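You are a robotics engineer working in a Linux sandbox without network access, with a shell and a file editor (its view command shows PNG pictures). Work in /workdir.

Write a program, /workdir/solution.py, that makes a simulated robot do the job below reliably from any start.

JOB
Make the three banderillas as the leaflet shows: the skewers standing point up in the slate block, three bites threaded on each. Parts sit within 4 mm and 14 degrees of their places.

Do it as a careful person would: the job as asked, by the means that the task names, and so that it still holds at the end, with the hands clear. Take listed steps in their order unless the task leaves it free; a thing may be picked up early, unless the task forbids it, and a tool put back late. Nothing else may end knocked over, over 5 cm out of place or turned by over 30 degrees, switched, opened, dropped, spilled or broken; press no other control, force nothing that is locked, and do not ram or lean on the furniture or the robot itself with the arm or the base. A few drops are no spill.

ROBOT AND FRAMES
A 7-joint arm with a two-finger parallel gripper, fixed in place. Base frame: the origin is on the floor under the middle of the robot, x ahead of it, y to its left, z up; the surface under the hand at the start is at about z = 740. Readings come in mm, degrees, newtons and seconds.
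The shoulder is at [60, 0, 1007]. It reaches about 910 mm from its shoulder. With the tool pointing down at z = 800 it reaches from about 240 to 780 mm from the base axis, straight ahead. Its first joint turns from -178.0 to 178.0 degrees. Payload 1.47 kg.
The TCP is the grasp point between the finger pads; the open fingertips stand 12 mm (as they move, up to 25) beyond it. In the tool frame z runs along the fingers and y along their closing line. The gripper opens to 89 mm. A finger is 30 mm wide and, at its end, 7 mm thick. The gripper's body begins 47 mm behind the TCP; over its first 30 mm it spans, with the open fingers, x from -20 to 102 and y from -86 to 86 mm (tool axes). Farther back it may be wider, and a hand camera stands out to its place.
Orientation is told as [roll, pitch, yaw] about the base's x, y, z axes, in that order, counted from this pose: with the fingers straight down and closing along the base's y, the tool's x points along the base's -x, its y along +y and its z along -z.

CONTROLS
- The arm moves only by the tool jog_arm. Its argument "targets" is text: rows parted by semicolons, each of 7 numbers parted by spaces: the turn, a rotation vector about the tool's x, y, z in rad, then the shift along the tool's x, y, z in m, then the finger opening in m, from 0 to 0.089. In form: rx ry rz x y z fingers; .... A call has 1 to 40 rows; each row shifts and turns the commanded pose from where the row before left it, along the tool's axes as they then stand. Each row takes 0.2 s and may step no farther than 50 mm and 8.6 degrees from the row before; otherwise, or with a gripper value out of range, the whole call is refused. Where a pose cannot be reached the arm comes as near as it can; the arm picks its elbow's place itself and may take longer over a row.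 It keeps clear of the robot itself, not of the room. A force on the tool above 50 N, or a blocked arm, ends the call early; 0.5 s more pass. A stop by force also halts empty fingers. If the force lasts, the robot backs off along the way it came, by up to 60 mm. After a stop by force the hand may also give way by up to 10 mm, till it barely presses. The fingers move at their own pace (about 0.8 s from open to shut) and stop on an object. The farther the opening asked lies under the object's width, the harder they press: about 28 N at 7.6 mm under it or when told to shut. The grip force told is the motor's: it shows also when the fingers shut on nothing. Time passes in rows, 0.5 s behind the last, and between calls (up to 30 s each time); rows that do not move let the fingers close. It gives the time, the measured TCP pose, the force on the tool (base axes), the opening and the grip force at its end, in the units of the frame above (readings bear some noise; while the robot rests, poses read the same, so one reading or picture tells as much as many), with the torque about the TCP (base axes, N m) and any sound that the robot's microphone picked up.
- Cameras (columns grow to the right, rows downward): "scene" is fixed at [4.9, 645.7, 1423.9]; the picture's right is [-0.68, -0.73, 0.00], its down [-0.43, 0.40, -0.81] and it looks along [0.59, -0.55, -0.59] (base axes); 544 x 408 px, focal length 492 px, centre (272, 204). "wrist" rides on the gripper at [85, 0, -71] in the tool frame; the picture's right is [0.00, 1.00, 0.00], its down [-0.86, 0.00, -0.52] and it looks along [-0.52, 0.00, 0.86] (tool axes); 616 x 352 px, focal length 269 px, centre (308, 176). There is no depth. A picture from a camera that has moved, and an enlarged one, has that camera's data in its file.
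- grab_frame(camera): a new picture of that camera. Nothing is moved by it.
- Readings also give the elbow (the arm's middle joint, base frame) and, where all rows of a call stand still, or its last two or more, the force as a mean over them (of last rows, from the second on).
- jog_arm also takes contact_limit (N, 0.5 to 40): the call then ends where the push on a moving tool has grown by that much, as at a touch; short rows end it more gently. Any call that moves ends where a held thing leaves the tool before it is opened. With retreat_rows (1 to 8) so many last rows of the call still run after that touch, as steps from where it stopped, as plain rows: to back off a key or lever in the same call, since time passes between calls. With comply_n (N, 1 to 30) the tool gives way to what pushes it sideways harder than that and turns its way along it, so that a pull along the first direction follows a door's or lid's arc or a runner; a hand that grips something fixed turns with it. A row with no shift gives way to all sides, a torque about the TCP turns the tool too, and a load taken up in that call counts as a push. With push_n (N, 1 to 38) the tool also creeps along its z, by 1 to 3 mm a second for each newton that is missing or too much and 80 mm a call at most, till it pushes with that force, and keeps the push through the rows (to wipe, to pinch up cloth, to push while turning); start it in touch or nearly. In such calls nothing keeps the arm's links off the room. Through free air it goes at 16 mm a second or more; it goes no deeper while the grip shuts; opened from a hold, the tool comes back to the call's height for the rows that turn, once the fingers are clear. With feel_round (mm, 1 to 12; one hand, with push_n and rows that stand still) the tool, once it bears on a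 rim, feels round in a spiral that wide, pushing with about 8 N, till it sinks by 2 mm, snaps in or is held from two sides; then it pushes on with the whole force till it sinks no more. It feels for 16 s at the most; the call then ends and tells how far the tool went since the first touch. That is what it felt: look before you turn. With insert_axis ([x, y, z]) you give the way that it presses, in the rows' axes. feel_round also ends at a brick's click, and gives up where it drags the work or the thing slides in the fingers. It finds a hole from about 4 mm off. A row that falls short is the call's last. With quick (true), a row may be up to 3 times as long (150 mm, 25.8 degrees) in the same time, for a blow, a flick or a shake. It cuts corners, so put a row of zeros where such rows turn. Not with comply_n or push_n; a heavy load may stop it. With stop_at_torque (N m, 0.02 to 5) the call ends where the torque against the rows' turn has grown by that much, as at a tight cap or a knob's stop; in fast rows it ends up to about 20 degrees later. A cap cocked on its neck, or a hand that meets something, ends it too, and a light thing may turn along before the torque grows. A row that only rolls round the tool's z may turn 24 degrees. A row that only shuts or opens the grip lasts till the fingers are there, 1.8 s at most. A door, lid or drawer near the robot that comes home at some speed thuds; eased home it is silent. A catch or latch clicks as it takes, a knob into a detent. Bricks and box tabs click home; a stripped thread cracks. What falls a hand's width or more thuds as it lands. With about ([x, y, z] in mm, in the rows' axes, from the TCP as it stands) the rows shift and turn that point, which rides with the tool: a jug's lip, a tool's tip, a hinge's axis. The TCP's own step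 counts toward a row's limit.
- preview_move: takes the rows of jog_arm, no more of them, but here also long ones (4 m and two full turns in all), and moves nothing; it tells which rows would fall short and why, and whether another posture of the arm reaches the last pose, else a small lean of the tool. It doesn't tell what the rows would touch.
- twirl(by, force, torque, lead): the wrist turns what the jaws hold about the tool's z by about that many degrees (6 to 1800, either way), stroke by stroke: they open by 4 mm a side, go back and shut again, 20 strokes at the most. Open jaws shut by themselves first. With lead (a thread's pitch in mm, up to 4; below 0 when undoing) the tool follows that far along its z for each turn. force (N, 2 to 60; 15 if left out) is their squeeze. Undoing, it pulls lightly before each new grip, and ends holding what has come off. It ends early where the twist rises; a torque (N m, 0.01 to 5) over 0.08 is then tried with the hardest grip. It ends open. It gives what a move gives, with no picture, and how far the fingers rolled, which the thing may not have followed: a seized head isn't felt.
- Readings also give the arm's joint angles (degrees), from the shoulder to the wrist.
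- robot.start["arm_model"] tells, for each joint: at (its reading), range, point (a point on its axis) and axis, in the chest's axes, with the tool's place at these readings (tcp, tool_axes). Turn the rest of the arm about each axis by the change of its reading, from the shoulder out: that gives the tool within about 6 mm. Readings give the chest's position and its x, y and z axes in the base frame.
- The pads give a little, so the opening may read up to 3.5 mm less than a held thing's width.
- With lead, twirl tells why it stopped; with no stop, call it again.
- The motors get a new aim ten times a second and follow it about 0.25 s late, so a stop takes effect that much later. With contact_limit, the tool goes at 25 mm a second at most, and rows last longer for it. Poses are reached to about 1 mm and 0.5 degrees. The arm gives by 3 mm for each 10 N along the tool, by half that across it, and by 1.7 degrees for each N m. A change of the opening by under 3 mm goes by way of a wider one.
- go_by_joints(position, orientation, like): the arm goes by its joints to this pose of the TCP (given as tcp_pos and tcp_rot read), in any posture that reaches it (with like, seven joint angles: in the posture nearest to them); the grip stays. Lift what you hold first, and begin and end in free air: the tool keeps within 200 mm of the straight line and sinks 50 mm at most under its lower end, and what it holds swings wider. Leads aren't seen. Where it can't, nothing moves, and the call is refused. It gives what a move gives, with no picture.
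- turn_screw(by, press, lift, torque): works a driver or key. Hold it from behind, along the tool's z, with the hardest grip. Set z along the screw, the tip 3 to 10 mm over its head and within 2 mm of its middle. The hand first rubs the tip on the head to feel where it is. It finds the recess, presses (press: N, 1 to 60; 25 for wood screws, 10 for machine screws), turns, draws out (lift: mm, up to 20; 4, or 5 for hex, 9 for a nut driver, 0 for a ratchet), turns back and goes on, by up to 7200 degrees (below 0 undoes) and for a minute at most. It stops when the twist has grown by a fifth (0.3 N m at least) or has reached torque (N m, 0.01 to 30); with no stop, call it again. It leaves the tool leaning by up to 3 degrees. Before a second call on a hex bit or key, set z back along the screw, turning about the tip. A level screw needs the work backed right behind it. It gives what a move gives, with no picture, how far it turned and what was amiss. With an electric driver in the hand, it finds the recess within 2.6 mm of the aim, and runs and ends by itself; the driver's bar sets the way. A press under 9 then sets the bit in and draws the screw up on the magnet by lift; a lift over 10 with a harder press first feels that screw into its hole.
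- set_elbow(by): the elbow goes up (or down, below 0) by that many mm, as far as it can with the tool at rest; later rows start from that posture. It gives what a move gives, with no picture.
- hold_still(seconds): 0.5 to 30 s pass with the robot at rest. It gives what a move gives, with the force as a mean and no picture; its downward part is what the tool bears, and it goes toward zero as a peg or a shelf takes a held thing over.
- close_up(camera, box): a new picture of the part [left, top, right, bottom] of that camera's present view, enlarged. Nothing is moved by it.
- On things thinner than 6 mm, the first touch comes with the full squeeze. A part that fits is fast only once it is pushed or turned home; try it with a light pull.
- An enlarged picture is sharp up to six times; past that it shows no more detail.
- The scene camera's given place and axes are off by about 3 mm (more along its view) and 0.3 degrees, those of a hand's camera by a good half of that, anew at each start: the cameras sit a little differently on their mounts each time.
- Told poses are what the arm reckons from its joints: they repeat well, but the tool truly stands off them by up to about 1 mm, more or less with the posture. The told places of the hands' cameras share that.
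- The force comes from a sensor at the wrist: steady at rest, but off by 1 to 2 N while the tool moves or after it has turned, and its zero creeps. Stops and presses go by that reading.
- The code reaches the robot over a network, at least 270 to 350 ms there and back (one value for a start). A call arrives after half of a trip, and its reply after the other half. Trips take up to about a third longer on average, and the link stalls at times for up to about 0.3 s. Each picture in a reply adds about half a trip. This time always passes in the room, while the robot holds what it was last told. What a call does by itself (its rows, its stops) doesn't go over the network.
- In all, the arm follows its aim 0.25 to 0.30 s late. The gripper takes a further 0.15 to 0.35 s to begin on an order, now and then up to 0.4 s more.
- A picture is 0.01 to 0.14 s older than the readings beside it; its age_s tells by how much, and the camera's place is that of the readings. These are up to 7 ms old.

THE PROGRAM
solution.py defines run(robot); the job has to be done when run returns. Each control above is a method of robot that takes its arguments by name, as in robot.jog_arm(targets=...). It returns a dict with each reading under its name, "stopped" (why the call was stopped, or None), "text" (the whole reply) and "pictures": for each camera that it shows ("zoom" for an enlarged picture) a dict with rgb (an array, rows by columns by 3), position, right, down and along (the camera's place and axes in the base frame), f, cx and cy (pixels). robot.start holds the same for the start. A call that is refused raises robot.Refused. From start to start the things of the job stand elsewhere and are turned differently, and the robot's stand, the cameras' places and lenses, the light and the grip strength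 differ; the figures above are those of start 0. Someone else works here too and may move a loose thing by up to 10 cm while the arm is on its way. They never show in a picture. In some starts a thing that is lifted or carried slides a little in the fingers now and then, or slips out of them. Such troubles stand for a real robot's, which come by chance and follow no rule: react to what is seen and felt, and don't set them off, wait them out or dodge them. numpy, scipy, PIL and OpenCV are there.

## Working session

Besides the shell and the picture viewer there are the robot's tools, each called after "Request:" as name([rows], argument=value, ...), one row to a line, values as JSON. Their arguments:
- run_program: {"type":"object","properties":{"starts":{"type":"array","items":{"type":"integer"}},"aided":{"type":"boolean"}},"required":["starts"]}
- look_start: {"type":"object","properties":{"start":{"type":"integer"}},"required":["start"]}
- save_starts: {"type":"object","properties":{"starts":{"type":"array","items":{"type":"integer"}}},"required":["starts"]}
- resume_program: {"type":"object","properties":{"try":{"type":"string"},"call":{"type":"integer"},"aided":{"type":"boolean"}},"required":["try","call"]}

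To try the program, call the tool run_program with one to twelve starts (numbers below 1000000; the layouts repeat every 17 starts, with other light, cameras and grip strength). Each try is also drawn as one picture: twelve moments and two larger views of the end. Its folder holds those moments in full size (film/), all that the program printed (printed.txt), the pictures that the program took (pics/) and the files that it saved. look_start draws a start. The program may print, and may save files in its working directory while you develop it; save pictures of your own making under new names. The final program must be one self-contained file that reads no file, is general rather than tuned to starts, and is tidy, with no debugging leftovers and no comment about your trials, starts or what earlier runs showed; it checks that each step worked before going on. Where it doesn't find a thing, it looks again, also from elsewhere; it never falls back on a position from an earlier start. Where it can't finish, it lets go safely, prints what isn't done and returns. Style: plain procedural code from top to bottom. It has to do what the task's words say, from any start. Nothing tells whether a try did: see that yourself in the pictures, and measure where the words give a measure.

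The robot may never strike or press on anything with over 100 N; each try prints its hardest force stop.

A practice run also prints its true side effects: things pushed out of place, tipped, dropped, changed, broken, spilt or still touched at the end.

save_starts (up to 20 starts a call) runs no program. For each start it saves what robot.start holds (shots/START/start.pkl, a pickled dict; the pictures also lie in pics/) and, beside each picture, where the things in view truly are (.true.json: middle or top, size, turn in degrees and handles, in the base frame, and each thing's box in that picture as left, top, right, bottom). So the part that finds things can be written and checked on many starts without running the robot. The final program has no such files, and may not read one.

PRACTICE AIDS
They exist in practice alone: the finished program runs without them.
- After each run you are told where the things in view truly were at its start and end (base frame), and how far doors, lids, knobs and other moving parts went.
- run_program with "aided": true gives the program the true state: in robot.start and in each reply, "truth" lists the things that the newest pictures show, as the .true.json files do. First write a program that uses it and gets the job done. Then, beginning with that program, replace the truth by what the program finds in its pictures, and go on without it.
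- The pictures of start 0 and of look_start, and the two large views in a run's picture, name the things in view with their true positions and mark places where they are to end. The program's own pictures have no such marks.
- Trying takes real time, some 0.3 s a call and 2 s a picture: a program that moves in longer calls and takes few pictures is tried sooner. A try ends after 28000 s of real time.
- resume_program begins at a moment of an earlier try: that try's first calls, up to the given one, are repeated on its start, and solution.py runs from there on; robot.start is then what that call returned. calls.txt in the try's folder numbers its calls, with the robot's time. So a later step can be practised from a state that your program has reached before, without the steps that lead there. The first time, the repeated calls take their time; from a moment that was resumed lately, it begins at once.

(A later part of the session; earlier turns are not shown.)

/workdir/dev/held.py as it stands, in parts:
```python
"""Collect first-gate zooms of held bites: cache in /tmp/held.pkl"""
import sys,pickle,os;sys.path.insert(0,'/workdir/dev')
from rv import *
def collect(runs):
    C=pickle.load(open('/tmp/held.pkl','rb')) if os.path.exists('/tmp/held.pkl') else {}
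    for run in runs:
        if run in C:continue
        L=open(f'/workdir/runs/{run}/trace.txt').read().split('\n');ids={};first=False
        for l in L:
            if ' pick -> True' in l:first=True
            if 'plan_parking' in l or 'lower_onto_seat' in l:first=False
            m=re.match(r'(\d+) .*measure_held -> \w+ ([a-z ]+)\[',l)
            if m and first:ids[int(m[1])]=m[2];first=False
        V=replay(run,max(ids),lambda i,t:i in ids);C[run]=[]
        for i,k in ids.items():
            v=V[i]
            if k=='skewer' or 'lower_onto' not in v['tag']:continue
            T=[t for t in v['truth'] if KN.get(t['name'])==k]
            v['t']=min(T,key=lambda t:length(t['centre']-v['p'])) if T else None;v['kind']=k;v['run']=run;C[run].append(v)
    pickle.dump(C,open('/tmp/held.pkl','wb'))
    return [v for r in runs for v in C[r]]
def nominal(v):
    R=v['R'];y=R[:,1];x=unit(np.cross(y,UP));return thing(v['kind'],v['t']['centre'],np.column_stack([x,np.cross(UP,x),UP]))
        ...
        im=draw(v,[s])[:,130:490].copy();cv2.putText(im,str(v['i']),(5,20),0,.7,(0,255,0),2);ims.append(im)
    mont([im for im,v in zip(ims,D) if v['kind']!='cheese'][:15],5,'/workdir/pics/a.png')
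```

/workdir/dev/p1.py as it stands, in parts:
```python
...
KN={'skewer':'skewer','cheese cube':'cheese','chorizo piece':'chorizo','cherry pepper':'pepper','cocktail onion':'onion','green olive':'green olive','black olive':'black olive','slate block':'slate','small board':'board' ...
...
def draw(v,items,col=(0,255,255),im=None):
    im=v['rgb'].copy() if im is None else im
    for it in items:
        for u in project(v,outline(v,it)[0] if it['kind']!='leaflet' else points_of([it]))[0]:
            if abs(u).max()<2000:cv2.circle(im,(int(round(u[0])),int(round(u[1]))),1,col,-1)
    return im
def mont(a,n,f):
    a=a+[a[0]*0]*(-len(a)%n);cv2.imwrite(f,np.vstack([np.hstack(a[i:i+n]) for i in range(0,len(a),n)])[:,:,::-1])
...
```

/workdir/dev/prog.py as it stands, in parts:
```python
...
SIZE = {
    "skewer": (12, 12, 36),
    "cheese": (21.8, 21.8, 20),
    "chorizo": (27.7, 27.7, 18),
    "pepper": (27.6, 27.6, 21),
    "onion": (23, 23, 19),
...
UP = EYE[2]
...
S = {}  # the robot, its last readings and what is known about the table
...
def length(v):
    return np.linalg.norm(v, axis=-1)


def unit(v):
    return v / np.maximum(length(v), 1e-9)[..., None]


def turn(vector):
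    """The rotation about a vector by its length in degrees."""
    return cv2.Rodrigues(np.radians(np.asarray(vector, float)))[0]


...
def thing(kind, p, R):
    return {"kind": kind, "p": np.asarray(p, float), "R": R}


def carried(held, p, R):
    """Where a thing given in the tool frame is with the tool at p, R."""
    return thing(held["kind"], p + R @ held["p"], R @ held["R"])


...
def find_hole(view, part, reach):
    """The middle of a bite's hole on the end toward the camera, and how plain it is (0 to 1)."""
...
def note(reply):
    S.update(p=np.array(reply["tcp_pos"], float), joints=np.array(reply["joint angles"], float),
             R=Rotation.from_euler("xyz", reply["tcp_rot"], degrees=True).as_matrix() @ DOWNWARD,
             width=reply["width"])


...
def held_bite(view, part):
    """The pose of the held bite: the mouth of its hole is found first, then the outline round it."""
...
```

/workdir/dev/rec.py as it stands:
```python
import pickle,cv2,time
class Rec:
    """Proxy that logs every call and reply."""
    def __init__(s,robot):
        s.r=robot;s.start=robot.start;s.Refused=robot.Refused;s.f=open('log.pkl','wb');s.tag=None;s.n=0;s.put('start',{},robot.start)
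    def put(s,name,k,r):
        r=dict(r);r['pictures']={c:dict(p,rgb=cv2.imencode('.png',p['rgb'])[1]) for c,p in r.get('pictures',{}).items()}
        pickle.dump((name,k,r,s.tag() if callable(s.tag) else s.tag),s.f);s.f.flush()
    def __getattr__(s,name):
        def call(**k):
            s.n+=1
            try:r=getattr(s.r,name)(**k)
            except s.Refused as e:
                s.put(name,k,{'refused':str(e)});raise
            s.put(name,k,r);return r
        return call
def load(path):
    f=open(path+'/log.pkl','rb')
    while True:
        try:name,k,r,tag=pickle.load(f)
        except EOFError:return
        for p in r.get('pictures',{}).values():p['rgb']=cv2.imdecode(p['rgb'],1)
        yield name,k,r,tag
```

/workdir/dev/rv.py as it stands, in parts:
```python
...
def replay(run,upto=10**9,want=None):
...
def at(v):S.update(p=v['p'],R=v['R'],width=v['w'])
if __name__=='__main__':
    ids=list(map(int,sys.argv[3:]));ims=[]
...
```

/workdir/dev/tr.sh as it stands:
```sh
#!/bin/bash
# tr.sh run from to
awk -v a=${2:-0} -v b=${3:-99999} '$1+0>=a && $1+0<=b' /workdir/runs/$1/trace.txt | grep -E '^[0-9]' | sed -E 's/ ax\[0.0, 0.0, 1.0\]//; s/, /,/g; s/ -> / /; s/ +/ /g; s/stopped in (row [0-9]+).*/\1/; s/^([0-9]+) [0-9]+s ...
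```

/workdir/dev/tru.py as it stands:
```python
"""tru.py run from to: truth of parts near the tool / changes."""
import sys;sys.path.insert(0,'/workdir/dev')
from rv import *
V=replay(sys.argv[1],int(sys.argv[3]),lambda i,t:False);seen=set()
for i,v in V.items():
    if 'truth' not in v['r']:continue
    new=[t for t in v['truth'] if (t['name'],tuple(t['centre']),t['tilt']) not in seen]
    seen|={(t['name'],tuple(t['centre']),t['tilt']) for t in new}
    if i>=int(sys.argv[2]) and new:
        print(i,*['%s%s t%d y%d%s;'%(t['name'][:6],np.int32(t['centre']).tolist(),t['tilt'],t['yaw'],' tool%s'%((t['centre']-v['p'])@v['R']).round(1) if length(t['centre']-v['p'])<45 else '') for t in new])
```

```bash
cd /workdir && dev/tr.sh 023_start8 305 420
```

```text
306 take_posture True [-18,-30,0,139,0,47,0]
306 unwind None 
309 look_closely True black olive[506.6,-174.6,749.8] ax[-1.0,0.02,0.0] yaw179 ma0.68 me0.83
309 plan_pick {cost=1.93 p=[506.8,-174.6,770.0] R=(y179 t25 r0) above=[-19,32,1,99,-8,74,-13] opening=33.60 direct=True} 
312 fit black olive[507.8,-174.9,749.8] ax[-1.0,0.02,0.0] yaw178 ma0.51 me0.83 
314 lower True err[-0.5,-0.5,-0.6] F[0.0,0.2,0.1]
316 pick True w18.9
316 plan_seat {cost=2.61 yaw=60 short=12 above=[-10,39,0,85,25,117,-157]} 
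317 travel True q[-38,45,38,86,10,111,-141] plan[-10,39,0,85,25,117,-157]
319 measure_held True black olive[3.6,-0.1,24.9] ax[0.75,-0.01,-0.66] yaw0 w18.9 {h=0.94 m=0.85 n=51 c=0.85}
319 update_slate True slate[447.4,47.5,756.0] yaw85 ma0.70
319 plan_seat {cost=1.25 yaw=60 short=0 above=[-9,26,1,96,20,103,-156]} 
322 measure_held True black olive[3.7,0.0,24.7] ax[0.76,0.0,-0.65] yaw0 w18.9 {h=0.95 m=0.86 n=51 c=0.86}
322 update_slate True slate[447.1,48.4,756.0] yaw85 ma0.81
323 lower True err[0.5,0.1,0.3] F[0.2,0.0,0.4]
324 STOP [465.2,36.8,894.1] F[0.0,0.4,0.6] row 9
324 lower False err[0.8,0.6,3.3] F[0.0,0.4,0.6]
325 plan_seat {cost=1.24 yaw=60 short=0 above=[-10,26,2,96,20,103,-156]} 
328 measure_held True black olive[5.8,0.2,22.0] ax[0.77,0.01,-0.63] yaw0 w18.9 {h=0.95 m=0.85 n=51 c=0.85}
328 update_slate True slate[447.0,48.2,756.0] yaw85 ma0.82
329 lower True err[-0.5,-0.2,-0.4] F[0.1,-0.3,0.1]
330 STOP [463.9,36.0,893.8] F[0.0,0.0,1.4] row 6
330 lower False err[0.1,-0.2,6.9] F[0.0,0.0,1.4]
331 plan_seat {cost=1.48 yaw=60 short=0 above=[-8,27,0,95,21,104,-157]} 
334 measure_held True black olive[3.7,-0.1,24.7] ax[0.76,0.01,-0.65] yaw0 w18.9 {h=0.92 m=0.85 n=51 c=0.85}
334 update_slate True slate[446.9,47.9,756.1] yaw85 ma0.84
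335 lower True err[0.0,0.3,-0.3] F[0.5,0.3,-0.1]
336 STOP [466.0,36.1,893.7] F[-0.2,0.1,0.9] row 8
336 lower False err[0.3,0.4,2.9] F[-0.2,0.1,0.9]
337 plan_seat {cost=1.25 yaw=60 short=0 above=[-8,26,0,96,21,104,-157]} 
340 measure_held True black olive[5.6,0.5,21.9] ax[0.78,-0.01,-0.63] yaw0 w18.9 {h=0.94 m=0.84 n=51 c=0.78}
340 update_slate True slate[446.9,48.2,756.0] yaw85 ma0.82
340 plan_seat {cost=1.53 yaw=60 short=2 above=[-9,28,1,94,21,105,-156]} 
343 measure_held True black olive[5.7,0.2,21.9] ax[0.78,-0.0,-0.62] yaw0 w18.9 {h=0.94 m=0.80 n=51 c=0.80}
343 update_slate True slate[447.2,48.2,756.1] yaw85 ma0.81
344 lower True err[0.2,0.1,-0.2] F[0.2,-0.1,0.1]
345 STOP [464.5,37.7,893.3] F[-0.3,0.3,1.1] row 6
345 lower False err[0.5,0.2,6.6] F[-0.3,0.3,1.1]
346 plan_seat {cost=1.58 yaw=60 short=0 above=[-8,28,-1,94,22,105,-157]} 
349 measure_held True black olive[3.4,0.2,24.9] ax[0.75,0.0,-0.66] yaw0 w18.9 {h=0.94 m=0.85 n=51 c=0.85}
349 update_slate True slate[447.0,47.9,756.1] yaw85 ma0.82
349 plan_seat {cost=1.24 yaw=60 short=0 above=[-10,26,2,96,20,103,-156]} 
352 measure_held True black olive[6.2,0.1,22.1] ax[0.76,-0.01,-0.65] yaw0 w18.9 {h=0.94 m=0.85 n=51 c=0.80}
352 update_slate True slate[446.8,48.1,756.1] yaw85 ma0.82
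352 plan_seat {cost=1.43 yaw=60 short=0 above=[-9,26,1,96,20,103,-156]} 
355 measure_held True black olive[3.8,0.1,25.2] ax[0.75,-0.0,-0.66] yaw0 w18.9 {h=0.95 m=0.80 n=51 c=0.80}
355 update_slate True slate[446.7,47.8,756.0] yaw85 ma0.81
355 plan_seat {cost=1.20 yaw=60 short=0 above=[-9,25,1,96,20,103,-156]} 
358 measure_held True black olive[5.5,0.2,21.5] ax[0.79,0.0,-0.62] yaw0 w18.9 {h=0.95 m=0.82 n=51 c=0.79}
358 update_slate True slate[447.2,47.8,756.1] yaw85 ma0.83
358 lower_onto_seat False 
360 measure_held True black olive[5.5,0.2,21.5] ax[0.79,0.0,-0.62] yaw0 w18.9 {h=0.95 m=0.84 n=51 c=0.80}
360 plan_parking {p=[453.2,275.3,784.6] R=(y-145 t38 r0) above=[35,45,0,79,0,94,0]} 
362 lower True err[0.3,-0.0,0.6] F[-0.2,0.0,0.3]
364 park None 
365 travel True q[-42,56,41,68,2,110,-136] plan[-18,48,1,68,24,114,-153]
366 update_slate True slate[447.5,48.3,756.0] yaw85 ma0.85
367 seen_seated green olive[440.9,-30.7,842.4] yaw85 ma0.67 hi0.44 as0.00 
368 seen_seated None 
369 seen_seated onion[446.8,47.6,815.3] yaw85 ma0.72 hi-0.14 as0.00 
370 seen_seated green olive[454.1,127.8,840.6] yaw85 ma0.69 hi-1.35 as0.00 
370 inspect_block True [4,3,4]
370 add_part[3,1] False 
371 travel True q[-2,-33,39,155,40,30,-29] plan[35,-27,0,157,0,24,0]
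372 take_posture True [34,-27,1,158,1,23,-1]
374 look_closely True black olive[443.1,270.5,749.8] ax[0.82,0.57,0.0] yaw34 ma0.56 me0.78
374 plan_pick {cost=1.86 p=[443.3,270.6,770.0] R=(y-145 t25 r0) above=[36,31,-1,100,0,74,0] opening=33.60 direct=True} 
377 fit black olive[444.9,271.6,749.8] ax[0.84,0.55,0.0] yaw33 ma0.59 me0.78 
379 lower True err[-0.0,-0.1,0.3] F[-0.1,0.1,-0.3]
381 pick True w18.9
381 plan_seat {cost=2.55 yaw=60 short=12 above=[-10,40,0,84,25,117,-157]} 
384 measure_held True black olive[6.1,0.2,22.3] ax[0.78,0.02,-0.63] yaw1 w18.9 {h=0.92 m=0.81 n=51 c=0.76}
384 update_slate True slate[447.4,47.5,756.0] yaw85 ma0.79
384 plan_seat {cost=1.53 yaw=60 short=0 above=[-10,27,2,95,21,104,-157]} 
387 measure_held True black olive[4.1,0.4,25.5] ax[0.75,0.01,-0.67] yaw0 w18.9 {h=0.93 m=0.81 n=51 c=0.81}
387 update_slate True slate[447.1,47.8,756.1] yaw85 ma0.84
387 plan_seat {cost=1.24 yaw=60 short=0 above=[-7,25,-1,96,21,103,-157]} 
390 measure_held True black olive[4.1,0.5,25.5] ax[0.77,0.01,-0.64] yaw0 w18.9 {h=0.93 m=0.82 n=51 c=0.82}
390 update_slate True slate[446.9,48.4,756.0] yaw85 ma0.80
391 lower True err[-0.0,0.2,-0.1] F[-0.1,-0.2,0.0]
392 STOP [465.0,35.7,894.7] F[-0.2,0.1,1.1] row 7
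392 lower False err[0.3,0.7,4.1] F[-0.2,0.1,1.1]
393 plan_seat {cost=1.25 yaw=60 short=0 above=[-9,27,1,95,21,104,-157]} 
396 measure_held True black olive[4.5,0.4,25.8] ax[0.74,0.0,-0.67] yaw0 w18.9 {h=0.93 m=0.82 n=51 c=0.82}
396 update_slate True slate[446.9,48.0,756.1] yaw85 ma0.81
397 lower True err[-0.3,0.0,0.5] F[0.3,0.1,0.4]
398 STOP [465.3,34.9,895.3] F[-0.4,0.0,0.9] row 9
398 lower False err[0.5,-0.1,3.8] F[-0.4,0.0,0.9]
399 plan_seat {cost=1.20 yaw=60 short=0 above=[-10,25,2,97,20,102,-156]} 
402 measure_held True black olive[4.4,0.1,25.6] ax[0.77,0.02,-0.64] yaw1 w18.9 {h=0.94 m=0.80 n=51 c=0.80}
402 update_slate True slate[446.7,48.4,756.0] yaw85 ma0.80
403 lower True err[-0.5,0.5,-0.3] F[0.1,0.2,-0.2]
404 lower True err[0.8,-0.5,-0.7] F[-0.2,-0.3,0.1]
405 lower True err[0.2,-0.5,-0.6] F[0.1,-0.1,0.1]
405 lower_onto_seat True 
408 seen_seated None 
409 release_at_seat False 
411 update_slate True slate[447.4,48.2,756.0] yaw85 ma0.85
412 seen_seated green olive[440.7,-30.7,842.6] yaw85 ma0.68 hi0.60 as0.00 
413 seen_seated None 
414 seen_seated onion[446.8,47.5,815.3] yaw85 ma0.72 hi-0.20 as0.00 
415 seen_seated green olive[454.0,127.6,840.8] yaw85 ma0.68 hi-1.21 as0.00 
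415 inspect_block True [4,3,4]
415 add_part[3,1] False 
416 travel True q[-11,-46,12,159,21,22,-15] plan[0,-46,0,160,0,21,0]
418 loose +bla(520,30L) - zooms 1
419 travel True q[-11,-30,17,158,18,26,-12] plan[4,-29,0,159,0,24,0]
```

```bash
cd /workdir && python dev/tru.py 023_start8 305 420 | cut -c1-220
```

```text
315 black [507, -175, 750] t93 y83 tool[ 7.8 -0.5 17.9];
316 black [508, -176, 790] t92 y83 tool[ 8.1  0.3 17.6];
317 black [446, 49, 907] t177 y166 tool[ 7.6 -0.5 18.3];
319 black [446, 49, 908] t177 y166 tool[ 8.5 -0.5 17.8];
320 black [450, 47, 915] t166 y167 tool[ 7.9  0.4 18.1];
323 black [450, 47, 899] t167 y167 tool[ 7.4  0.2 17.9];
324 black [450, 47, 888] t167 y167 tool[ 7.3 -0.4 17.9];
325 black [449, 47, 915] t167 y167 tool[ 7.8 -0.7 18.5];
326 black [449, 46, 915] t167 y167 tool[ 7.6 -0.3 18. ];
329 black [448, 47, 895] t169 y166 tool[ 7.6  0.2 18.1];
330 black [448, 47, 888] t169 y166 tool[ 7.7 -0.1 18.7];
331 black [448, 47, 912] t169 y166 tool[ 7.9 -0.3 18. ];
332 black [448, 47, 911] t168 y167 tool[ 7.3 -0.2 18.2];
336 black [451, 47, 888] t167 y166 tool[ 7.6  0.2 17.8];
337 black [451, 47, 915] t167 y166 tool[ 7.8 -0.  17.8];
344 black [449, 48, 895] t169 y166 tool[ 7.3 -0.3 17.8];
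345 black [449, 48, 888] t169 y166 tool[ 7.3 -0.5 17.9];
346 black [448, 49, 912] t169 y166 tool[ 8.4  0.1 18.4];
347 black [448, 47, 911] t169 y167 tool[ 7.4  0.3 17.9];
350 black [449, 47, 915] t166 y167 tool[ 8.1  0.4 18. ];
353 black [449, 47, 912] t167 y167 tool[ 7.9  0.7 18.1];
361 black [449, 272, 791] t80 y150 tool[ 7.3  0.1 18. ];
362 black [449, 272, 766] t80 y150 tool[ 7.4  0.2 18.6];
363 black [444, 271, 749] t93 y117 tool[14.1 -1.8 35. ];
381 black [444, 271, 790] t93 y117 tool[ 7.8  0.1 19.4];
385 black [449, 46, 911] t168 y168 tool[ 6.9 -0.  19.1];
386 black [448, 46, 911] t168 y168 tool[ 7.5 -0.6 19.7];
388 black [449, 46, 915] t166 y168 tool[ 7.7 -0.  18.6];
391 black [448, 47, 898] t168 y168 tool[ 8.   0.1 19.9];
392 black [449, 47, 888] t168 y168 tool[ 7.3  0.  19.4];
393 black [448, 47, 914] t168 y168 tool[ 8.1 -0.  19.6];
397 black [449, 46, 899] t165 y168 tool[ 7.6  0.1 18.8];
398 black [449, 46, 888] t165 y168 tool[ 7.9 -0.3 19.5];
399 black [449, 46, 915] t165 y168 tool[ 8.2 -0.3 19.2];
403 black [450, 47, 898] t168 y168 tool[ 7.6  0.  19. ];
404 skewer[444, 49, 814] t1 y175; choriz[445, 49, 797] t1 y-44; cockta[444, 49, 815] t1 y47; black [451, 46, 884] t168 y168 tool[ 8.1 -0.1 18.9];
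405 skewer[443, 51, 814] t4 y175; choriz[444, 50, 797] t4 y-44; cockta[442, 52, 816] t4 y47 tool[-6.  -0.6 44.1]; black [451, 46, 842] t168 y167 tool[ 7.1  0.1 19.2];
406 black [523, 29, 750] t85 y-97;
407 black [522, 29, 749] t92 y-113;
408 black [522, 29, 749] t93 y-114;
```

```bash
cd /workdir && cat > dev/q1.py <<'E'
import sys;sys.path.insert(0,'/workdir/dev')
from held import *
D=collect(['023_start8','023_start13','022_start3','023_start12','023_start14','022_start0'])
ims=[]
for v in D:
    tilt=-np.degrees(np.arcsin(v['R'][2,0]))
    if tilt>-55:continue
    at(v);n=nominal(v);s=held_bite(v,n);s.pop('pieces',0)
    print(v['run'],v['i'],v['kind'],round(tilt),v['t']['tilt'],(s['p']-n['p']).round(1))
    a=draw(v,[n])[:,100:516];b=draw(v,[s])[:,100:516];c=v['rgb'][:,100:516].copy();cv2.putText(c,str(v['i']),(5,20),0,.7,(0,255,0),2)
    ims+=[c,a,b]
mont(ims[:12],3,'/workdir/pics/a.png')
E
python dev/q1.py
```

```text
023_start8 319 black olive -65 177 [-0.6  0.8 -3.4]
023_start8 384 black olive -65 177 [-1.8  1.4 -3.8]
023_start8 431 black olive -65 177 [-1.8  1.1 -3.6]
023_start8 499 black olive -65 177 [-0.1  0.5 -0. ]
023_start8 551 black olive -80 177 [ 1.4 -0.7 -0.4]
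023_start8 577 black olive -65 179 [-3.9  2.3 -7. ]
023_start13 196 chorizo -80 0 [-0.9  0.6 -0.5]
023_start13 305 green olive -65 177 [ 0.9 -5.3 -6.3]
023_start13 373 green olive -65 177 [-0.5  0.5 -0.2]
023_start13 435 green olive -80 177 [-0.7  0.4 -1.1]
023_start13 462 green olive -65 176 [ 0.4 -0.3 -0.2]
023_start13 525 green olive -65 3 [-0.5 -2.6 -3.1]
022_start3 152 cheese -65 180 [-0.2  0.8 -0.7]
022_start3 445 green olive -70 4 [ 2.1  0.5 -3.5]
023_start12 288 green olive -65 3 [-3.2  0.6 -2.5]
023_start12 318 green olive -65 3 [ 2.2 -1.7 -3.1]
```

View /workdir/pics/a.png

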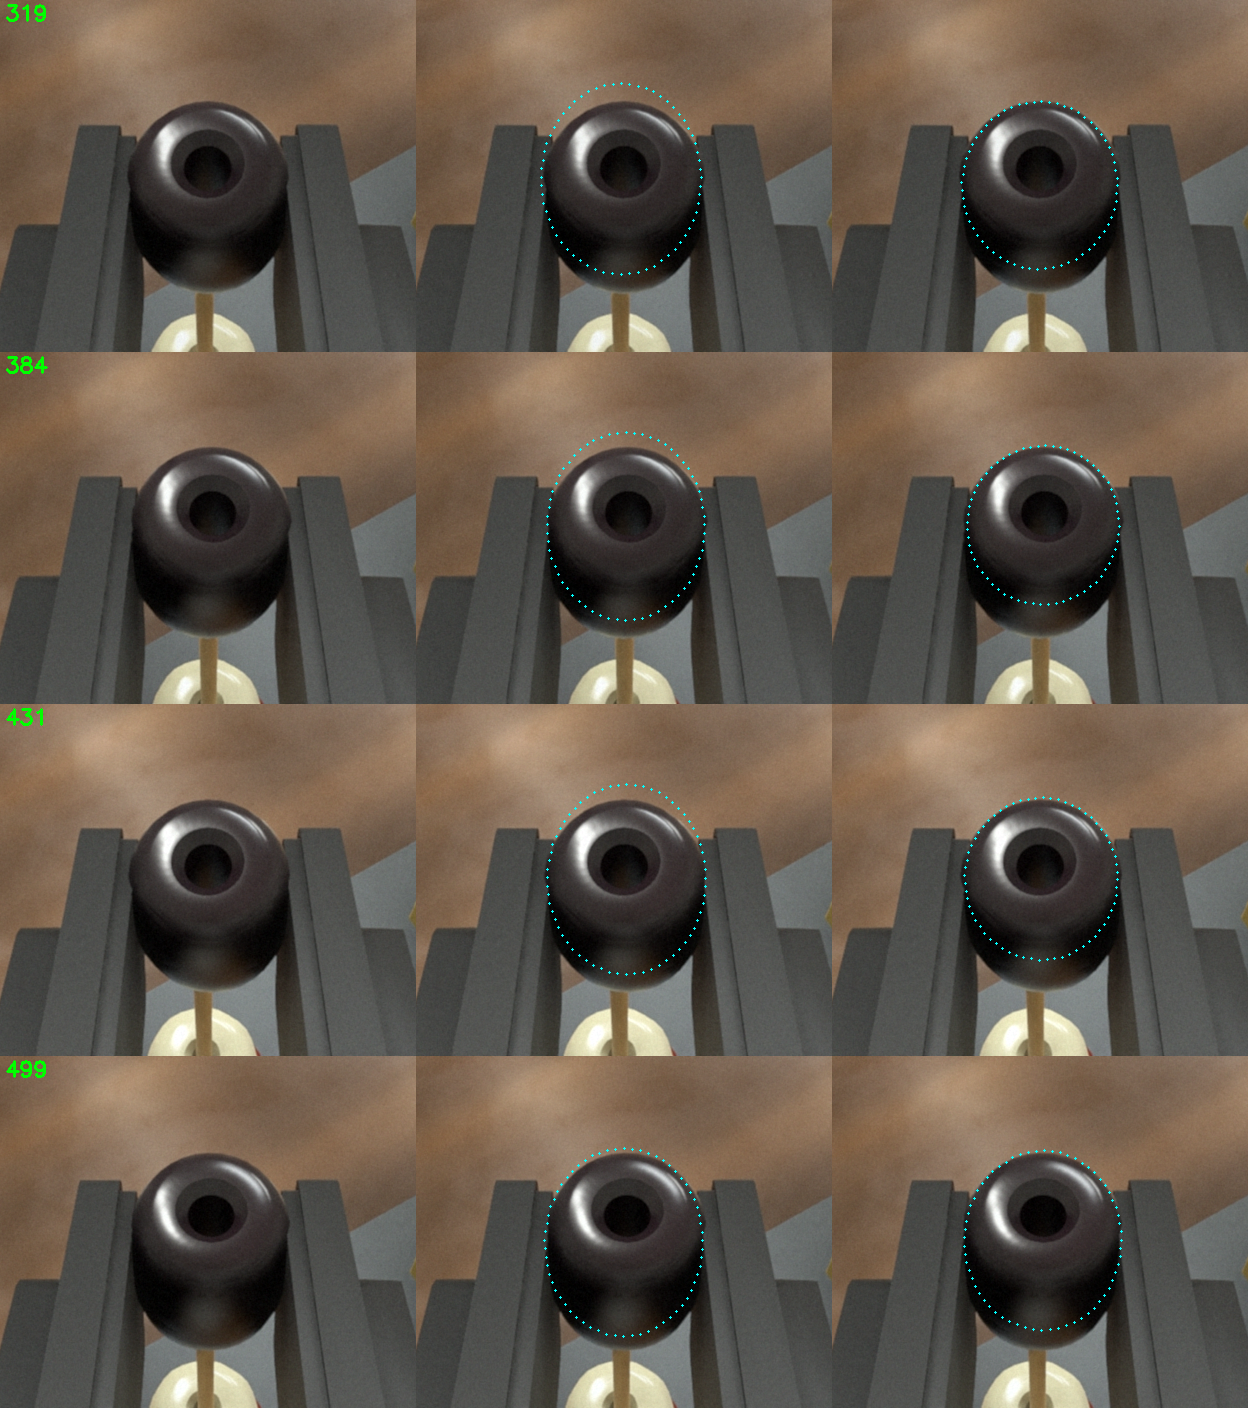

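```bash
cd /workdir && cat > dev/slides.py <<'E'
"""in-tool truth changes of held parts between consecutive calls"""
import sys,pickle;sys.path.insert(0,'/workdir/dev')
from prog import *
def load(path):
    f=open(path+'/log.pkl','rb')
    while True:
        try:yield pickle.load(f)
        except EOFError:return
for run in sys.argv[1:]:
    last=None;n=0
    for i,(nm,k,r,tag) in enumerate(load('/workdir/runs/'+run)):
        if 'tcp_pos' not in r or 'truth' not in r or nm!='jog_arm':continue
        note(r);T=[t for t in r['truth'] if 'board' not in t['name'] and 'slate' not in t['name']]
        c=lambda t:np.array(t.get('centre',t.get('middle')),float)
        t=min(T,key=lambda t:length(c(t)-S['p']-15*S['R'][:,2])-(25 if t['name']=='skewer' and r['width']<14 else 0),default=None)
        if t is None or r['finger_force']<10 or length(c(t)-S['p'])>60:
            if last and r['finger_force']>10:print(run,i,'LOST',last[0],tag[-25:])
            last=None;continue
        q=(c(t)-S['p'])@S['R']
        if last and (last[0]!=t['name'] or length(q-last[1])>2.3):print(run,i,last[0][:6],t['name'][:6],last[1].round(1),q.round(1),'tilt',last[2],t['tilt'],'w',r['width'],tag[-25:],'STOP' if r['stopped'] else '')
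        n+=last is None;last=(t['name'],q,t['tilt'])
    print(run,'holds',n)
E
python dev/slides.py 015_start0 015_start2 016_start0 016_start2 017_start0 018_start0 019_start0 020_start0 021_start0 021_start2 022_start0 022_start3 023_start12 023_start13 023_start14 023_start8 2>&1 | cut -c1-170
```

```text
015_start0 holds 0
015_start2 holds 0
016_start0 holds 8
016_start2 holds 10
Traceback (most recent call last):
  File "/workdir/dev/slides.py", line 20, in <module>
    if last and (last[0]!=t['name'] or length(q-last[1])>2.3):print(run,i,last[0][:6],t['name'][:6],last[1].round(1),q.round(1),'tilt',last[2],t['tilt'],'w',r['width'],ta
                                                                                                                                                                        ~~
TypeError: 'NoneType' object is not subscriptable
```

```bash
cd /workdir && sed -i 's/tag\[-25:\]/(tag or "")[-25:]/g' dev/slides.py && python dev/slides.py 017_start0 018_start0 019_start0 020_start0 021_start0 021_start2 022_start0 022_start3 023_start12 023_start13 023_start14 023_start8 2>&1 | cut -c1-170
```

```text
017_start0 33 skewer skewer [33.5 -0.4 12.4] [32.7 -0.2 10. ] tilt 0 3 w 12.0  STOP
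017_start0 holds 1
018_start0 holds 1
019_start0 holds 1
020_start0 holds 1
021_start0 111 cheese skewer [-7.5  0.  19.5] [-0.3 -0.8  6.4] tilt 1 1 w 22.0 /add_part/lower_onto_seat 
021_start0 holds 9
021_start2 holds 6
022_start0 198 choriz skewer [-9.1 -0.2 20.2] [2.4 0.7 8.4] tilt 4 1 w 28.1 /add_part/lower_onto_seat 
022_start0 holds 13
022_start3 127 cheese skewer [-8.9 -0.5 18.4] [-2.4  0.4  5.4] tilt 1 1 w 21.9 /add_part/lower_onto_seat STOP
022_start3 246 choriz skewer [-9.4 -0.3 19.1] [-1.9 -1.2  4.3] tilt 1 1 w 26.1 /add_part/lower_onto_seat STOP
022_start3 372 green  green  [ 7.7  0.2 18.6] [ 9.5  0.5 14.5] tilt 93 84 w 20.4 /add_part/park/travel 
022_start3 holds 16
023_start12 125 cheese skewer [-9.2  0.1 18.7] [-1.   0.8  5.7] tilt 2 0 w 22.0 /add_part/lower_onto_seat 
023_start12 154 choriz choriz [-8.6  0.3 19.2] [-5.4 -0.1 21.4] tilt 0 1 w 26.0 rt/lower_onto_seat/travel 
023_start12 319 green  green  [ 6.3  0.4 19. ] [ 7.6  0.5 16.9] tilt 3 5 w 20.4 rt/lower_onto_seat/travel 
023_start12 holds 14
023_start13 56 skewer skewer [49.8 -0.2  9.4] [50.9  0.4 11.3] tilt 90 92 w 12.0 /add_part/park/travel 
023_start13 136 cheese skewer [-9.1  0.4 19.3] [ 1.8 -0.7  7.1] tilt 3 0 w 22.0 /add_part/lower_onto_seat 
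023_start13 175 cheese skewer [-11.9   0.4  22.2] [-1.9  0.9 10. ] tilt 1 0 w 22.0 /add_part/lower_onto_seat 
023_start13 holds 19
023_start14 107 skewer skewer [-37.1  -0.3  -4.9] [-32.1   0.6  -8.3] tilt 108 98 w 12.0 /add_part/park 
023_start14 154 cheese skewer [-8.8  0.  19.1] [1.3 0.3 6.3] tilt 1 1 w 22.1 /add_part/lower_onto_seat 
023_start14 174 cheese skewer [-8.5  0.4 17.9] [ 1.3 -0.9  7.6] tilt 0 0 w 22.1 /add_part/lower_onto_seat 
023_start14 197 choriz skewer [-8.9 -0.2 19.8] [2.  0.2 6.5] tilt 1 0 w 26.5 /add_part/lower_onto_seat 
023_start14 holds 13
023_start8 125 cheese skewer [-7.4  0.4 19.4] [1.2 0.1 7.7] tilt 0 2 w 22.1 /add_part/lower_onto_seat 
023_start8 176 choriz skewer [-9.1 -0.1 19.1] [1.6 0.6 6.5] tilt 1 0 w 27.6 /add_part/lower_onto_seat 
023_start8 holds 18
```

```bash
cd /workdir && python dev/tru.py 023_start12 150 166 | cut -c1-200; dev/tr.sh 023_start12 150 166; python dev/tru.py 022_start3 365 374 | cut -c1-200;  dev/tr.sh 022_start3 360 374; python dev/tru.py 023_start13 165 176 | cut -c1-200
```

```text
152 choriz[362, -29, 749] t0 y-130 tool[-8.8  0.2 19.2];
153 choriz[362, -29, 789] t0 y-130 tool[-8.6  0.3 19.2];
154 choriz[522, 77, 906] t1 y146 tool[-5.4 -0.1 21.4];
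157 choriz[519, 74, 906] t1 y146 tool[-6.  -0.7 21.2];
160 choriz[518, 73, 889] t1 y145 tool[-6.  -0.6 21.2];
161 choriz[519, 73, 875] t1 y146 tool[-5.9 -0.2 21.3];
162 choriz[519, 73, 797] t1 y146 tool[-5.7 -0.3 21.2];
163 choriz[519, 72, 797] t0 y146 tool[-6.3  0.6 20.9]; skewer[526, -8, 814] t1 y-84; cheese[525, -8, 798] t1 y-85;
166 cheese[525, -7, 798] t0 y-85;
151 lower True err[0.0,-0.1,-0.6] F[-0.1,-0.1,0.3]
153 pick True w27.6
153 plan_seat {cost=0.94 yaw=195 short=0 above=[10,-13,-2,148,67,18,-87]} 
156 measure_held True chorizo[-6.4,-0.5,21.2] ax[0.65,-0.0,-0.76] yaw101 w26.0 {h=0.97 m=0.69 n=51 c=0.62}
156 update_slate True slate[518.1,72.7,756.1] yaw95 ma0.94
156 plan_seat {cost=0.82 yaw=195 short=0 above=[9,-13,-2,149,68,18,-89]} 
159 measure_held True chorizo[-6.4,-0.5,21.1] ax[0.65,-0.0,-0.76] yaw101 w26.0 {h=0.96 m=0.71 n=51 c=0.65}
159 update_slate True slate[518.4,72.7,756.1] yaw95 ma0.94
160 lower True err[-0.7,0.1,-0.2] F[-0.1,-0.1,0.1]
161 lower True err[-0.0,0.2,-0.3] F[0.1,-0.2,-0.1]
162 lower True err[-0.0,0.1,-0.4] F[-0.1,-0.1,-0.2]
162 lower_onto_seat True 
165 seen_seated chorizo[518.6,72.6,797.4] yaw95 ma0.82 hi0.32 as0.00 
166 release_at_seat True 
166 add_part[1,1] True 
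368 green [721, -216, 751] t93 y9 tool[ 8.4  0.7 17.6];
369 green [721, -217, 790] t93 y9 tool[ 7.7  0.2 18.6];
372 green [699, -233, 797] t84 y-6 tool[ 9.5  0.5 14.5];
373 green [699, -234, 756] t84 y-6 tool[10.2  0.3 14.7];
374 green [699, -235, 750] t87 y-13 tool[13.   0.7 20.1];
362 look_closely True green olive[721.2,-215.9,751.0] ax[-0.24,0.97,0.0] yaw103 ma0.86 me0.92
362 plan_pick {cost=1.54 p=[721.1,-215.3,770.0] R=(y-76 t25 r0) above=[-12,47,-1,78,-30,47,-97] opening=36.00 direct=True} 
363 travel True q[-30,51,27,76,-54,56,-87] plan[-12,47,-1,78,-30,47,-97]
365 fit green olive[720.5,-217.3,751.0] ax[-0.25,0.97,0.0] yaw104 ma0.72 me0.92 
367 lower True err[-0.1,0.6,0.5] F[0.2,-0.1,0.2]
369 pick True w20.7
369 plan_seat {cost=1.72 yaw=255 short=10 above=[35,21,0,145,65,-58,-14]} 
369 travel False q[-30,51,26,77,-54,56,-87] plan[35,21,0,145,65,-58,-14]
369 plan_seat {cost=1.72 yaw=255 short=10 above=[35,21,0,145,65,-58,-14]} 
369 travel False q[-30,51,26,77,-54,56,-87] plan[35,21,0,145,65,-58,-14]
369 plan_seat {cost=1.72 yaw=255 short=10 above=[35,21,0,145,65,-58,-14]} 
369 travel False q[-30,51,26,77,-54,56,-87] plan[35,21,0,145,65,-58,-14]
369 plan_seat {cost=1.72 yaw=255 short=10 above=[35,21,0,145,65,-58,-14]} 
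369 travel False q[-30,51,26,77,-54,56,-87] plan[35,21,0,145,65,-58,-14]
369 plan_seat {cost=1.72 yaw=255 short=10 above=[35,21,0,145,65,-58,-14]} 
369 travel False q[-30,51,26,77,-54,56,-87] plan[35,21,0,145,65,-58,-14]
369 plan_seat {cost=1.72 yaw=255 short=10 above=[35,21,0,145,65,-58,-14]} 
369 travel False q[-30,51,26,77,-54,56,-87] plan[35,21,0,145,65,-58,-14]
369 plan_seat {cost=1.72 yaw=255 short=10 above=[35,21,0,145,65,-58,-14]} 
369 travel False q[-30,51,26,77,-54,56,-87] plan[35,21,0,145,65,-58,-14]
369 plan_seat {cost=1.72 yaw=255 short=10 above=[35,21,0,145,65,-58,-14]} 
369 travel False q[-30,51,26,77,-54,56,-87] plan[35,21,0,145,65,-58,-14]
369 plan_seat {cost=1.72 yaw=255 short=10 above=[35,21,0,145,65,-58,-14]} 
369 travel False q[-30,51,26,77,-54,56,-87] plan[35,21,0,145,65,-58,-14]
369 plan_seat {cost=1.72 yaw=255 short=10 above=[35,21,0,145,65,-58,-14]} 
369 travel False q[-30,51,26,77,-54,56,-87] plan[35,21,0,145,65,-58,-14]
369 lower_onto_seat False 
371 measure_held True green olive[4.8,-0.4,24.3] ax[0.81,-0.02,-0.58] yaw-1 w20.7 {h=0.89 m=0.73 n=51 c=0.72}
371 plan_parking {p=[699.0,-232.6,774.0] R=(y-109 t36 r0) above=[-9,59,0,56,-36,75,-66]} 
373 lower True err[-0.2,-1.0,-0.1] F[0.0,0.0,-0.1]
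169 cheese[619, -131, 800] t0 y-118 tool[-11.9  -0.6  21.9];
170 cheese[634, 134, 906] t0 y-170 tool[-12.4   0.4  21.9];
171 cheese[635, 133, 906] t0 y-170 tool[-11.5  -0.4  22.6];
173 cheese[638, 134, 890] t1 y-170 tool[-12.5  -0.1  22.2];
174 cheese[637, 134, 877] t1 y-171 tool[-11.9   0.4  22.2];
175 cheese[638, 134, 798] t1 y-170 tool[-11.9  -0.1  22.5];
176 cheese[638, 135, 798] t0 y-170 tool[-12.7  -0.4  21.9];
```

```bash
cd /workdir && grep -h " fit " runs/023_start13/trace.txt | cut -c1-100 | tail -8; python dev/rv.py 023_start8 2 312 367 369 551
```

```text
258 467s    fit -> onion[616.7, 331.8, 749.5] ax[0.0, 0.0, 1.0] yaw0 ma0.90 me1.34 
278 508s    fit -> green olive[658.9, 258.3, 753.0] ax[0.0, 0.0, 1.0] yaw0 ma0.81 me1.28 
298 546s    fit -> green olive[759.7, -86.3, 751.0] ax[0.82, 0.57, 0.0] yaw35 ma0.80 me0.93 
366 656s    fit -> green olive[416.1, 247.6, 751.0] ax[0.81, 0.59, 0.0] yaw36 ma0.79 me0.96 
428 763s    fit -> green olive[414.3, 248.2, 751.0] ax[0.81, 0.58, 0.0] yaw35 ma0.78 me0.95 
455 822s    fit -> green olive[420.5, 252.5, 751.0] ax[0.81, 0.58, 0.0] yaw35 ma0.73 me0.91 
517 922s    fit -> green olive[411.4, 247.9, 751.0] ax[0.84, 0.55, 0.0] yaw33 ma0.74 me0.96 
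556 988s    fit -> black olive[718.7, 90.7, 751.5] ax[0.0, 0.0, 1.0] yaw-2 ma0.73 me1.14 
```

View /workdir/pics/a.png

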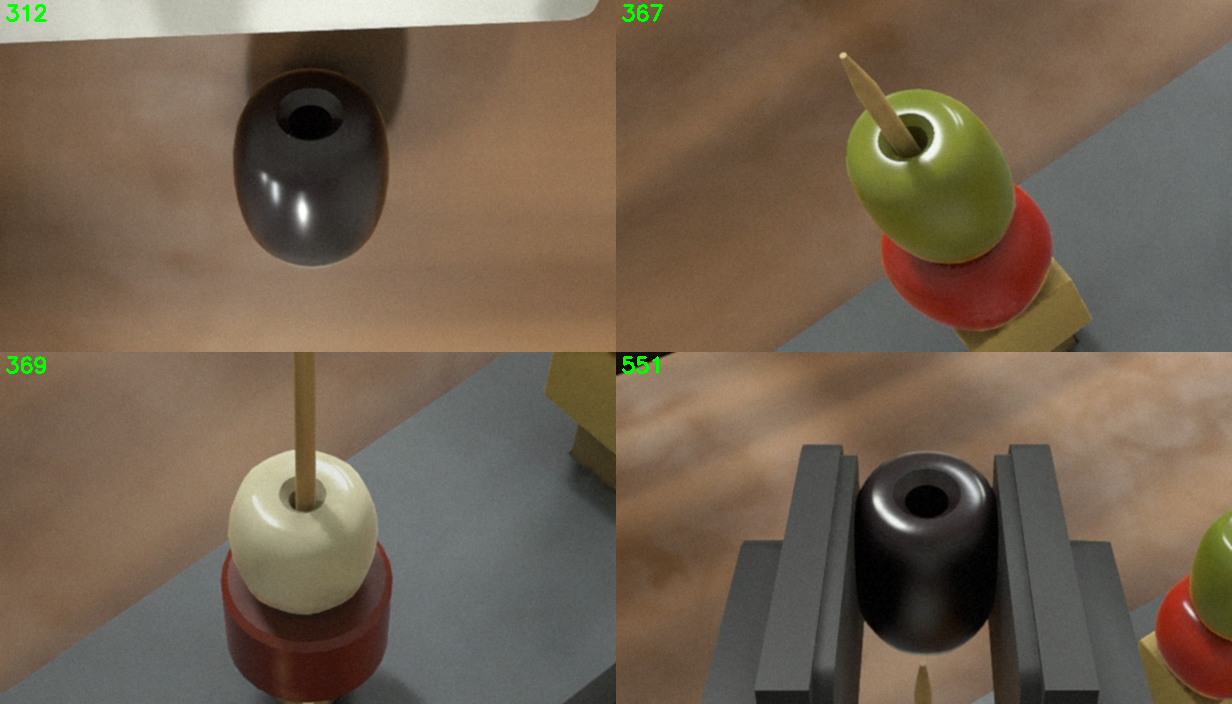

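```bash
cd /workdir && cat > dev/held2.py <<'E'
"""All gate zooms of held bites with true in-tool pose; cache /tmp/held2.pkl"""
import sys,pickle,os;sys.path.insert(0,'/workdir/dev')
from rv import *
def collect(runs):
    C=pickle.load(open('/tmp/held2.pkl','rb')) if os.path.exists('/tmp/held2.pkl') else {};new=False
    for run in runs:
        if run in C:continue
        L=open(f'/workdir/runs/{run}/trace.txt').read().split('\n');ids={};n=0;new=True
        for l in L:
            if ' pick -> True' in l:pk=int(l.split()[0]);n=0
            m=re.match(r'(\d+) .*measure_held -> \w+ ([a-z ]+)\[',l)
            if m and n<2 and m[2]!='skewer':ids[int(m[1])]=m[2],pk;n+=1
        V=replay(run,max(ids),lambda i,t:i in ids);C[run]=[]
        for i,(k,pk) in ids.items():
            v=V[i];near=lambda v:min([t for t in v['truth'] if KN.get(t['name'])==k],key=lambda t:length(t['centre']-v['p']))
            R=V[pk]['R'];t0=near(V[pk]);up=abs(np.cos(np.radians(t0['tilt'])))>.7
            z=UP if up else unit(np.cross(R[:,1],UP));z=z*np.sign(z@R[:,0]);x=unit(np.cross(R[:,1],z))
            HR=R.T@np.column_stack([x,np.cross(z,x),z])
            P=np.array([(near(V[j])['centre']-V[j]['p'])@V[j]['R'] for j in range(pk,i+1) if 'truth' in V[j]['r']])
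            now=P[length(P-P[-1])<1.8].mean(0);then=P[length(P-P[0])<1.8].mean(0)
            v.update(kind=k,run=run,true=thing(k,now,HR),prior=thing(k,then,HR),up=up,t=near(v));C[run].append(v)
    if new:pickle.dump(C,open('/tmp/held2.pkl','wb'))
    return [v for r in runs for v in C[r]]
RUNS=['022_start0','022_start3','023_start8','023_start12','023_start13','023_start14']
def one(a):
    k,mode=a;v=D[k];at(v);rng=np.random.default_rng(k+100*mode);pr=dict(v['prior']);h=SIZE[v['kind']][2]/2
    pr['p']=pr['p']*[1,0,1]+rng.normal(0,.6,3)*[1,0,1]
    if mode>=1:a=rng.uniform(0,7);pr['p']=pr['p']+4*np.array([np.cos(a),0,np.sin(a)])
    if mode>=2:pr['R']=turn([0,rng.choice([-20,20]),0])@pr['R']
    s=prog.held_bite(v,carried(pr,v['p'],v['R']));s.pop('pieces',0);n=carried(v['true'],v['p'],v['R'])
    d=(s['p']-s['R'][:,2]*h-n['p']+n['R'][:,2]*h)@n['R'];ang=np.degrees(s['R'][:,2]@n['R'])[:2]
    return d,ang,s
if __name__=='__main__':
    from multiprocessing import Pool
    cv2.setNumThreads(1)
    D=sorted(collect(RUNS+[a for a in sys.argv[1:] if 'start' in a]),key=lambda v:(v['kind'],v['up']));ims=[]
    for mode in (0,1,2):
        with Pool() as P:O=P.map(one,[(k,mode) for k in range(len(D))])
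        print('mode',mode)
        for key in sorted({(v['kind'],v['up']) for v in D}):
            o=[x for x,v in zip(O,D) if (v['kind'],v['up'])==key];d=np.array([x[0] for x in o]);a=np.array([x[1] for x in o])
            print('  %-12s up%d n%2d'%(*key,len(o)),'bottom mean',d.mean(0).round(1),'sd',d.std(0).round(1),'max',abs(d).max(0).round(1),'ang',a.mean(0).round(1),a.std(0).round(1),abs(a).max(0).round(0),'m%.2f'%min(x[2]['match'] for x in o))
        for x,v in sorted(zip(O,D),key=lambda e:-abs(e[0][0][0]))[:5]:
            im=draw(v,[x[2]])[:,150:470].copy();cv2.putText(im,'%s:%d %.1f'%(v['run'][9:],v['i'],x[0][0]),(5,20),0,.7,(0,255,0),2);ims.append(im)
    mont(ims,5,'/workdir/pics/a.png')
E
nproc; time python dev/held2.py
```

```text
2
mode 0
  black olive  up0 n11 bottom mean [-3.4  0.2 -3.2] sd [4.2 0.3 3. ] max [8.  0.9 7.3] ang [ 8.5 -0.3] [8.1 0.5] [17.  1.] m0.66
  black olive  up1 n 7 bottom mean [0.9 0.3 0.2] sd [0.9 0.1 0.7] max [2.1 0.5 1.5] ang [-1.9 -0.4] [2.1 0.6] [4. 2.] m0.56
  cheese       up0 n 1 bottom mean [-0.  -0.8 -1.5] sd [0. 0. 0.] max [0.  0.8 1.5] ang [0.7 0. ] [0. 0.] [1. 0.] m0.63
  cheese       up1 n14 bottom mean [ 0.5 -0.2  0. ] sd [0.7 0.5 0.6] max [1.7 1.1 1.3] ang [-0.7 -0. ] [0.9 0. ] [3. 0.] m0.52
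  chorizo      up0 n 1 bottom mean [ 0.3  1.  -0.8] sd [0. 0. 0.] max [0.3 1.  0.8] ang [0.4 0. ] [0. 0.] [0. 0.] m0.63
  chorizo      up1 n 8 bottom mean [ 0.5 -0.5  0.1] sd [0.6 0.3 0.5] max [1.5 0.9 1.2] ang [-0.8  0. ] [0.8 0. ] [2. 0.] m0.62
  green olive  up0 n19 bottom mean [-3.1 -0.2 -1.7] sd [2.4 0.5 2. ] max [7.1 1.3 7. ] ang [ 6.  -0.2] [4.1 1.3] [12.  3.] m0.58
  green olive  up1 n12 bottom mean [ 1.8  0.3 -1.6] sd [1.  0.5 2. ] max [4.  1.  4.4] ang [-2.8 -0.4] [1.9 0.5] [5. 1.] m0.60
  onion        up1 n 7 bottom mean [ 0.6 -0.3 -0.2] sd [0.5 0.5 0.3] max [1.3 1.3 0.5] ang [-2.   0.1] [2.2 0.6] [6. 1.] m0.64
  pepper       up1 n16 bottom mean [ 0.9 -0.3 -1.5] sd [0.8 0.7 2.7] max [2.5 1.7 8.8] ang [-1.1 -0. ] [1.1 0.7] [4. 1.] m0.55
mode 1
  black olive  up0 n11 bottom mean [-4.3  0.1 -3.4] sd [4.  0.3 3.3] max [9.  0.5 7.4] ang [ 9.9 -0. ] [7. 1.] [16.  2.] m0.65
  black olive  up1 n 7 bottom mean [ 1.1  0.3 -0.2] sd [1.3 0.1 2.5] max [2.5 0.5 3. ] ang [-3.  -0.4] [1.8 0.4] [5. 1.] m0.64
  cheese       up0 n 1 bottom mean [-0.4 -0.8 -1.8] sd [0. 0. 0.] max [0.4 0.8 1.8] ang [1.4 0. ] [0. 0.] [1. 0.] m0.62
  cheese       up1 n14 bottom mean [ 0.8 -0.3 -1. ] sd [1.  0.6 1.1] max [3.4 1.1 2.8] ang [-1.5 -0. ] [2.5 0. ] [9. 0.] m0.44
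  chorizo      up0 n 1 bottom mean [ 0.7  1.2 -0.5] sd [0. 0. 0.] max [0.7 1.2 0.5] ang [-0.1  0.1] [0. 0.] [0. 0.] m0.59
  chorizo      up1 n 8 bottom mean [ 1.4 -0.5 -1. ] sd [1.6 0.3 1.7] max [4.6 0.9 4.1] ang [-3.  0.] [5.5 0. ] [16.  0.] m0.62
  green olive  up0 n19 bottom mean [-4.2 -0.2 -2.7] sd [2.4 0.6 1.9] max [7.4 1.3 5.4] ang [ 7.3 -0.1] [4.1 1. ] [14.  2.] m0.58
  green olive  up1 n12 bottom mean [ 1.9  0.3 -4.4] sd [1.2 0.5 3.5] max [ 4.2  1.2 11.5] ang [-1.7 -0.3] [2.3 0.5] [5. 1.] m0.55
  onion        up1 n 7 bottom mean [ 0.5 -0.3 -0.3] sd [0.6 0.5 1. ] max [1.7 1.1 2.1] ang [-0.9  0. ] [1.5 0.6] [4. 1.] m0.64
  pepper       up1 n16 bottom mean [ 1.  -0.2 -3. ] sd [1.  0.6 2. ] max [3.2 1.4 7.1] ang [-0.6 -0.1] [1.9 0.7] [5. 2.] m0.54
mode 2
  black olive  up0 n11 bottom mean [-5.6  0.1 -4.3] sd [3.8 0.2 2.4] max [10.2  0.5  9.1] ang [12.3  0.2] [8.4 0.7] [20.  2.] m0.63
  black olive  up1 n 7 bottom mean [ 1.9  0.3 -1.8] sd [2.2 0.2 3.3] max [6.2 0.5 6.6] ang [-3.3 -0.4] [3.6 0.6] [10.  1.] m0.64
  cheese       up0 n 1 bottom mean [-0.1 -0.8 -1.1] sd [0. 0. 0.] max [0.1 0.8 1.1] ang [1.7 0. ] [0. 0.] [2. 0.] m0.64
  cheese       up1 n14 bottom mean [ 2.2 -0.2 -2. ] sd [2.5 0.6 2.2] max [9.7 1.1 8.1] ang [-4.4  0. ] [6.1 0. ] [20.  0.] m0.39
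  chorizo      up0 n 1 bottom mean [-0.4  1.  -1.6] sd [0. 0. 0.] max [0.4 1.  1.6] ang [1.6 0. ] [0. 0.] [2. 0.] m0.58
  chorizo      up1 n 8 bottom mean [ 2.2 -0.4 -3. ] sd [2.  0.3 2.4] max [6.7 0.9 8.3] ang [-4.8 -0. ] [7.3 0. ] [22.  0.] m0.64
  green olive  up0 n19 bottom mean [-5.8 -0.2 -3.2] sd [1.7 0.5 1.7] max [8.7 1.1 6.2] ang [10.4 -0.1] [3.4 1.2] [16.  3.] m0.63
  green olive  up1 n12 bottom mean [ 1.6  0.2 -3.7] sd [1.3 0.5 3. ] max [ 3.7  1.2 10.5] ang [-1.5 -0.4] [2.7 0.5] [6. 1.] m0.56
  onion        up1 n 7 bottom mean [ 0.7 -0.3 -0.4] sd [0.5 0.5 0.9] max [1.2 1.2 2.1] ang [-1.8 -0. ] [2.4 0.6] [4. 1.] m0.68
  pepper       up1 n16 bottom mean [ 0.9 -0.1 -3.7] sd [1.6 0.7 2.9] max [ 4.1  1.6 11.9] ang [ 0.1 -0.4] [4.  0.8] [9. 2.] m0.60
real	0m43.732s
user	1m8.321s
sys	0m8.014s
```

```bash
cd /workdir && cat > dev/q2.py <<'E'
import sys;sys.path.insert(0,'/workdir/dev')
from held2 import *
D=collect(RUNS);ims=[]
for key in [('green olive',False),('green olive',True),('pepper',True),('onion',True)]:
    L=[v for v in D if (v['kind'],v['up'])==key];L=[L[k] for k in np.linspace(0,len(L)-1,4).astype(int)]
    for v in L:
        at(v);n=carried(v['true'],v['p'],v['R']);m,pl=find_hole(v,n,5);n['p']=m-n['R'][:,2]*SIZE[v['kind']][2]/2
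        im=draw(v,[n])[:,150:470].copy();cv2.putText(im,'%s:%d'%(v['run'][9:],v['i']),(5,20),0,.7,(0,255,0),2);ims.append(im)
mont(ims,4,'/workdir/pics/a.png')
E
python dev/q2.py
```

```text
(no output)
```

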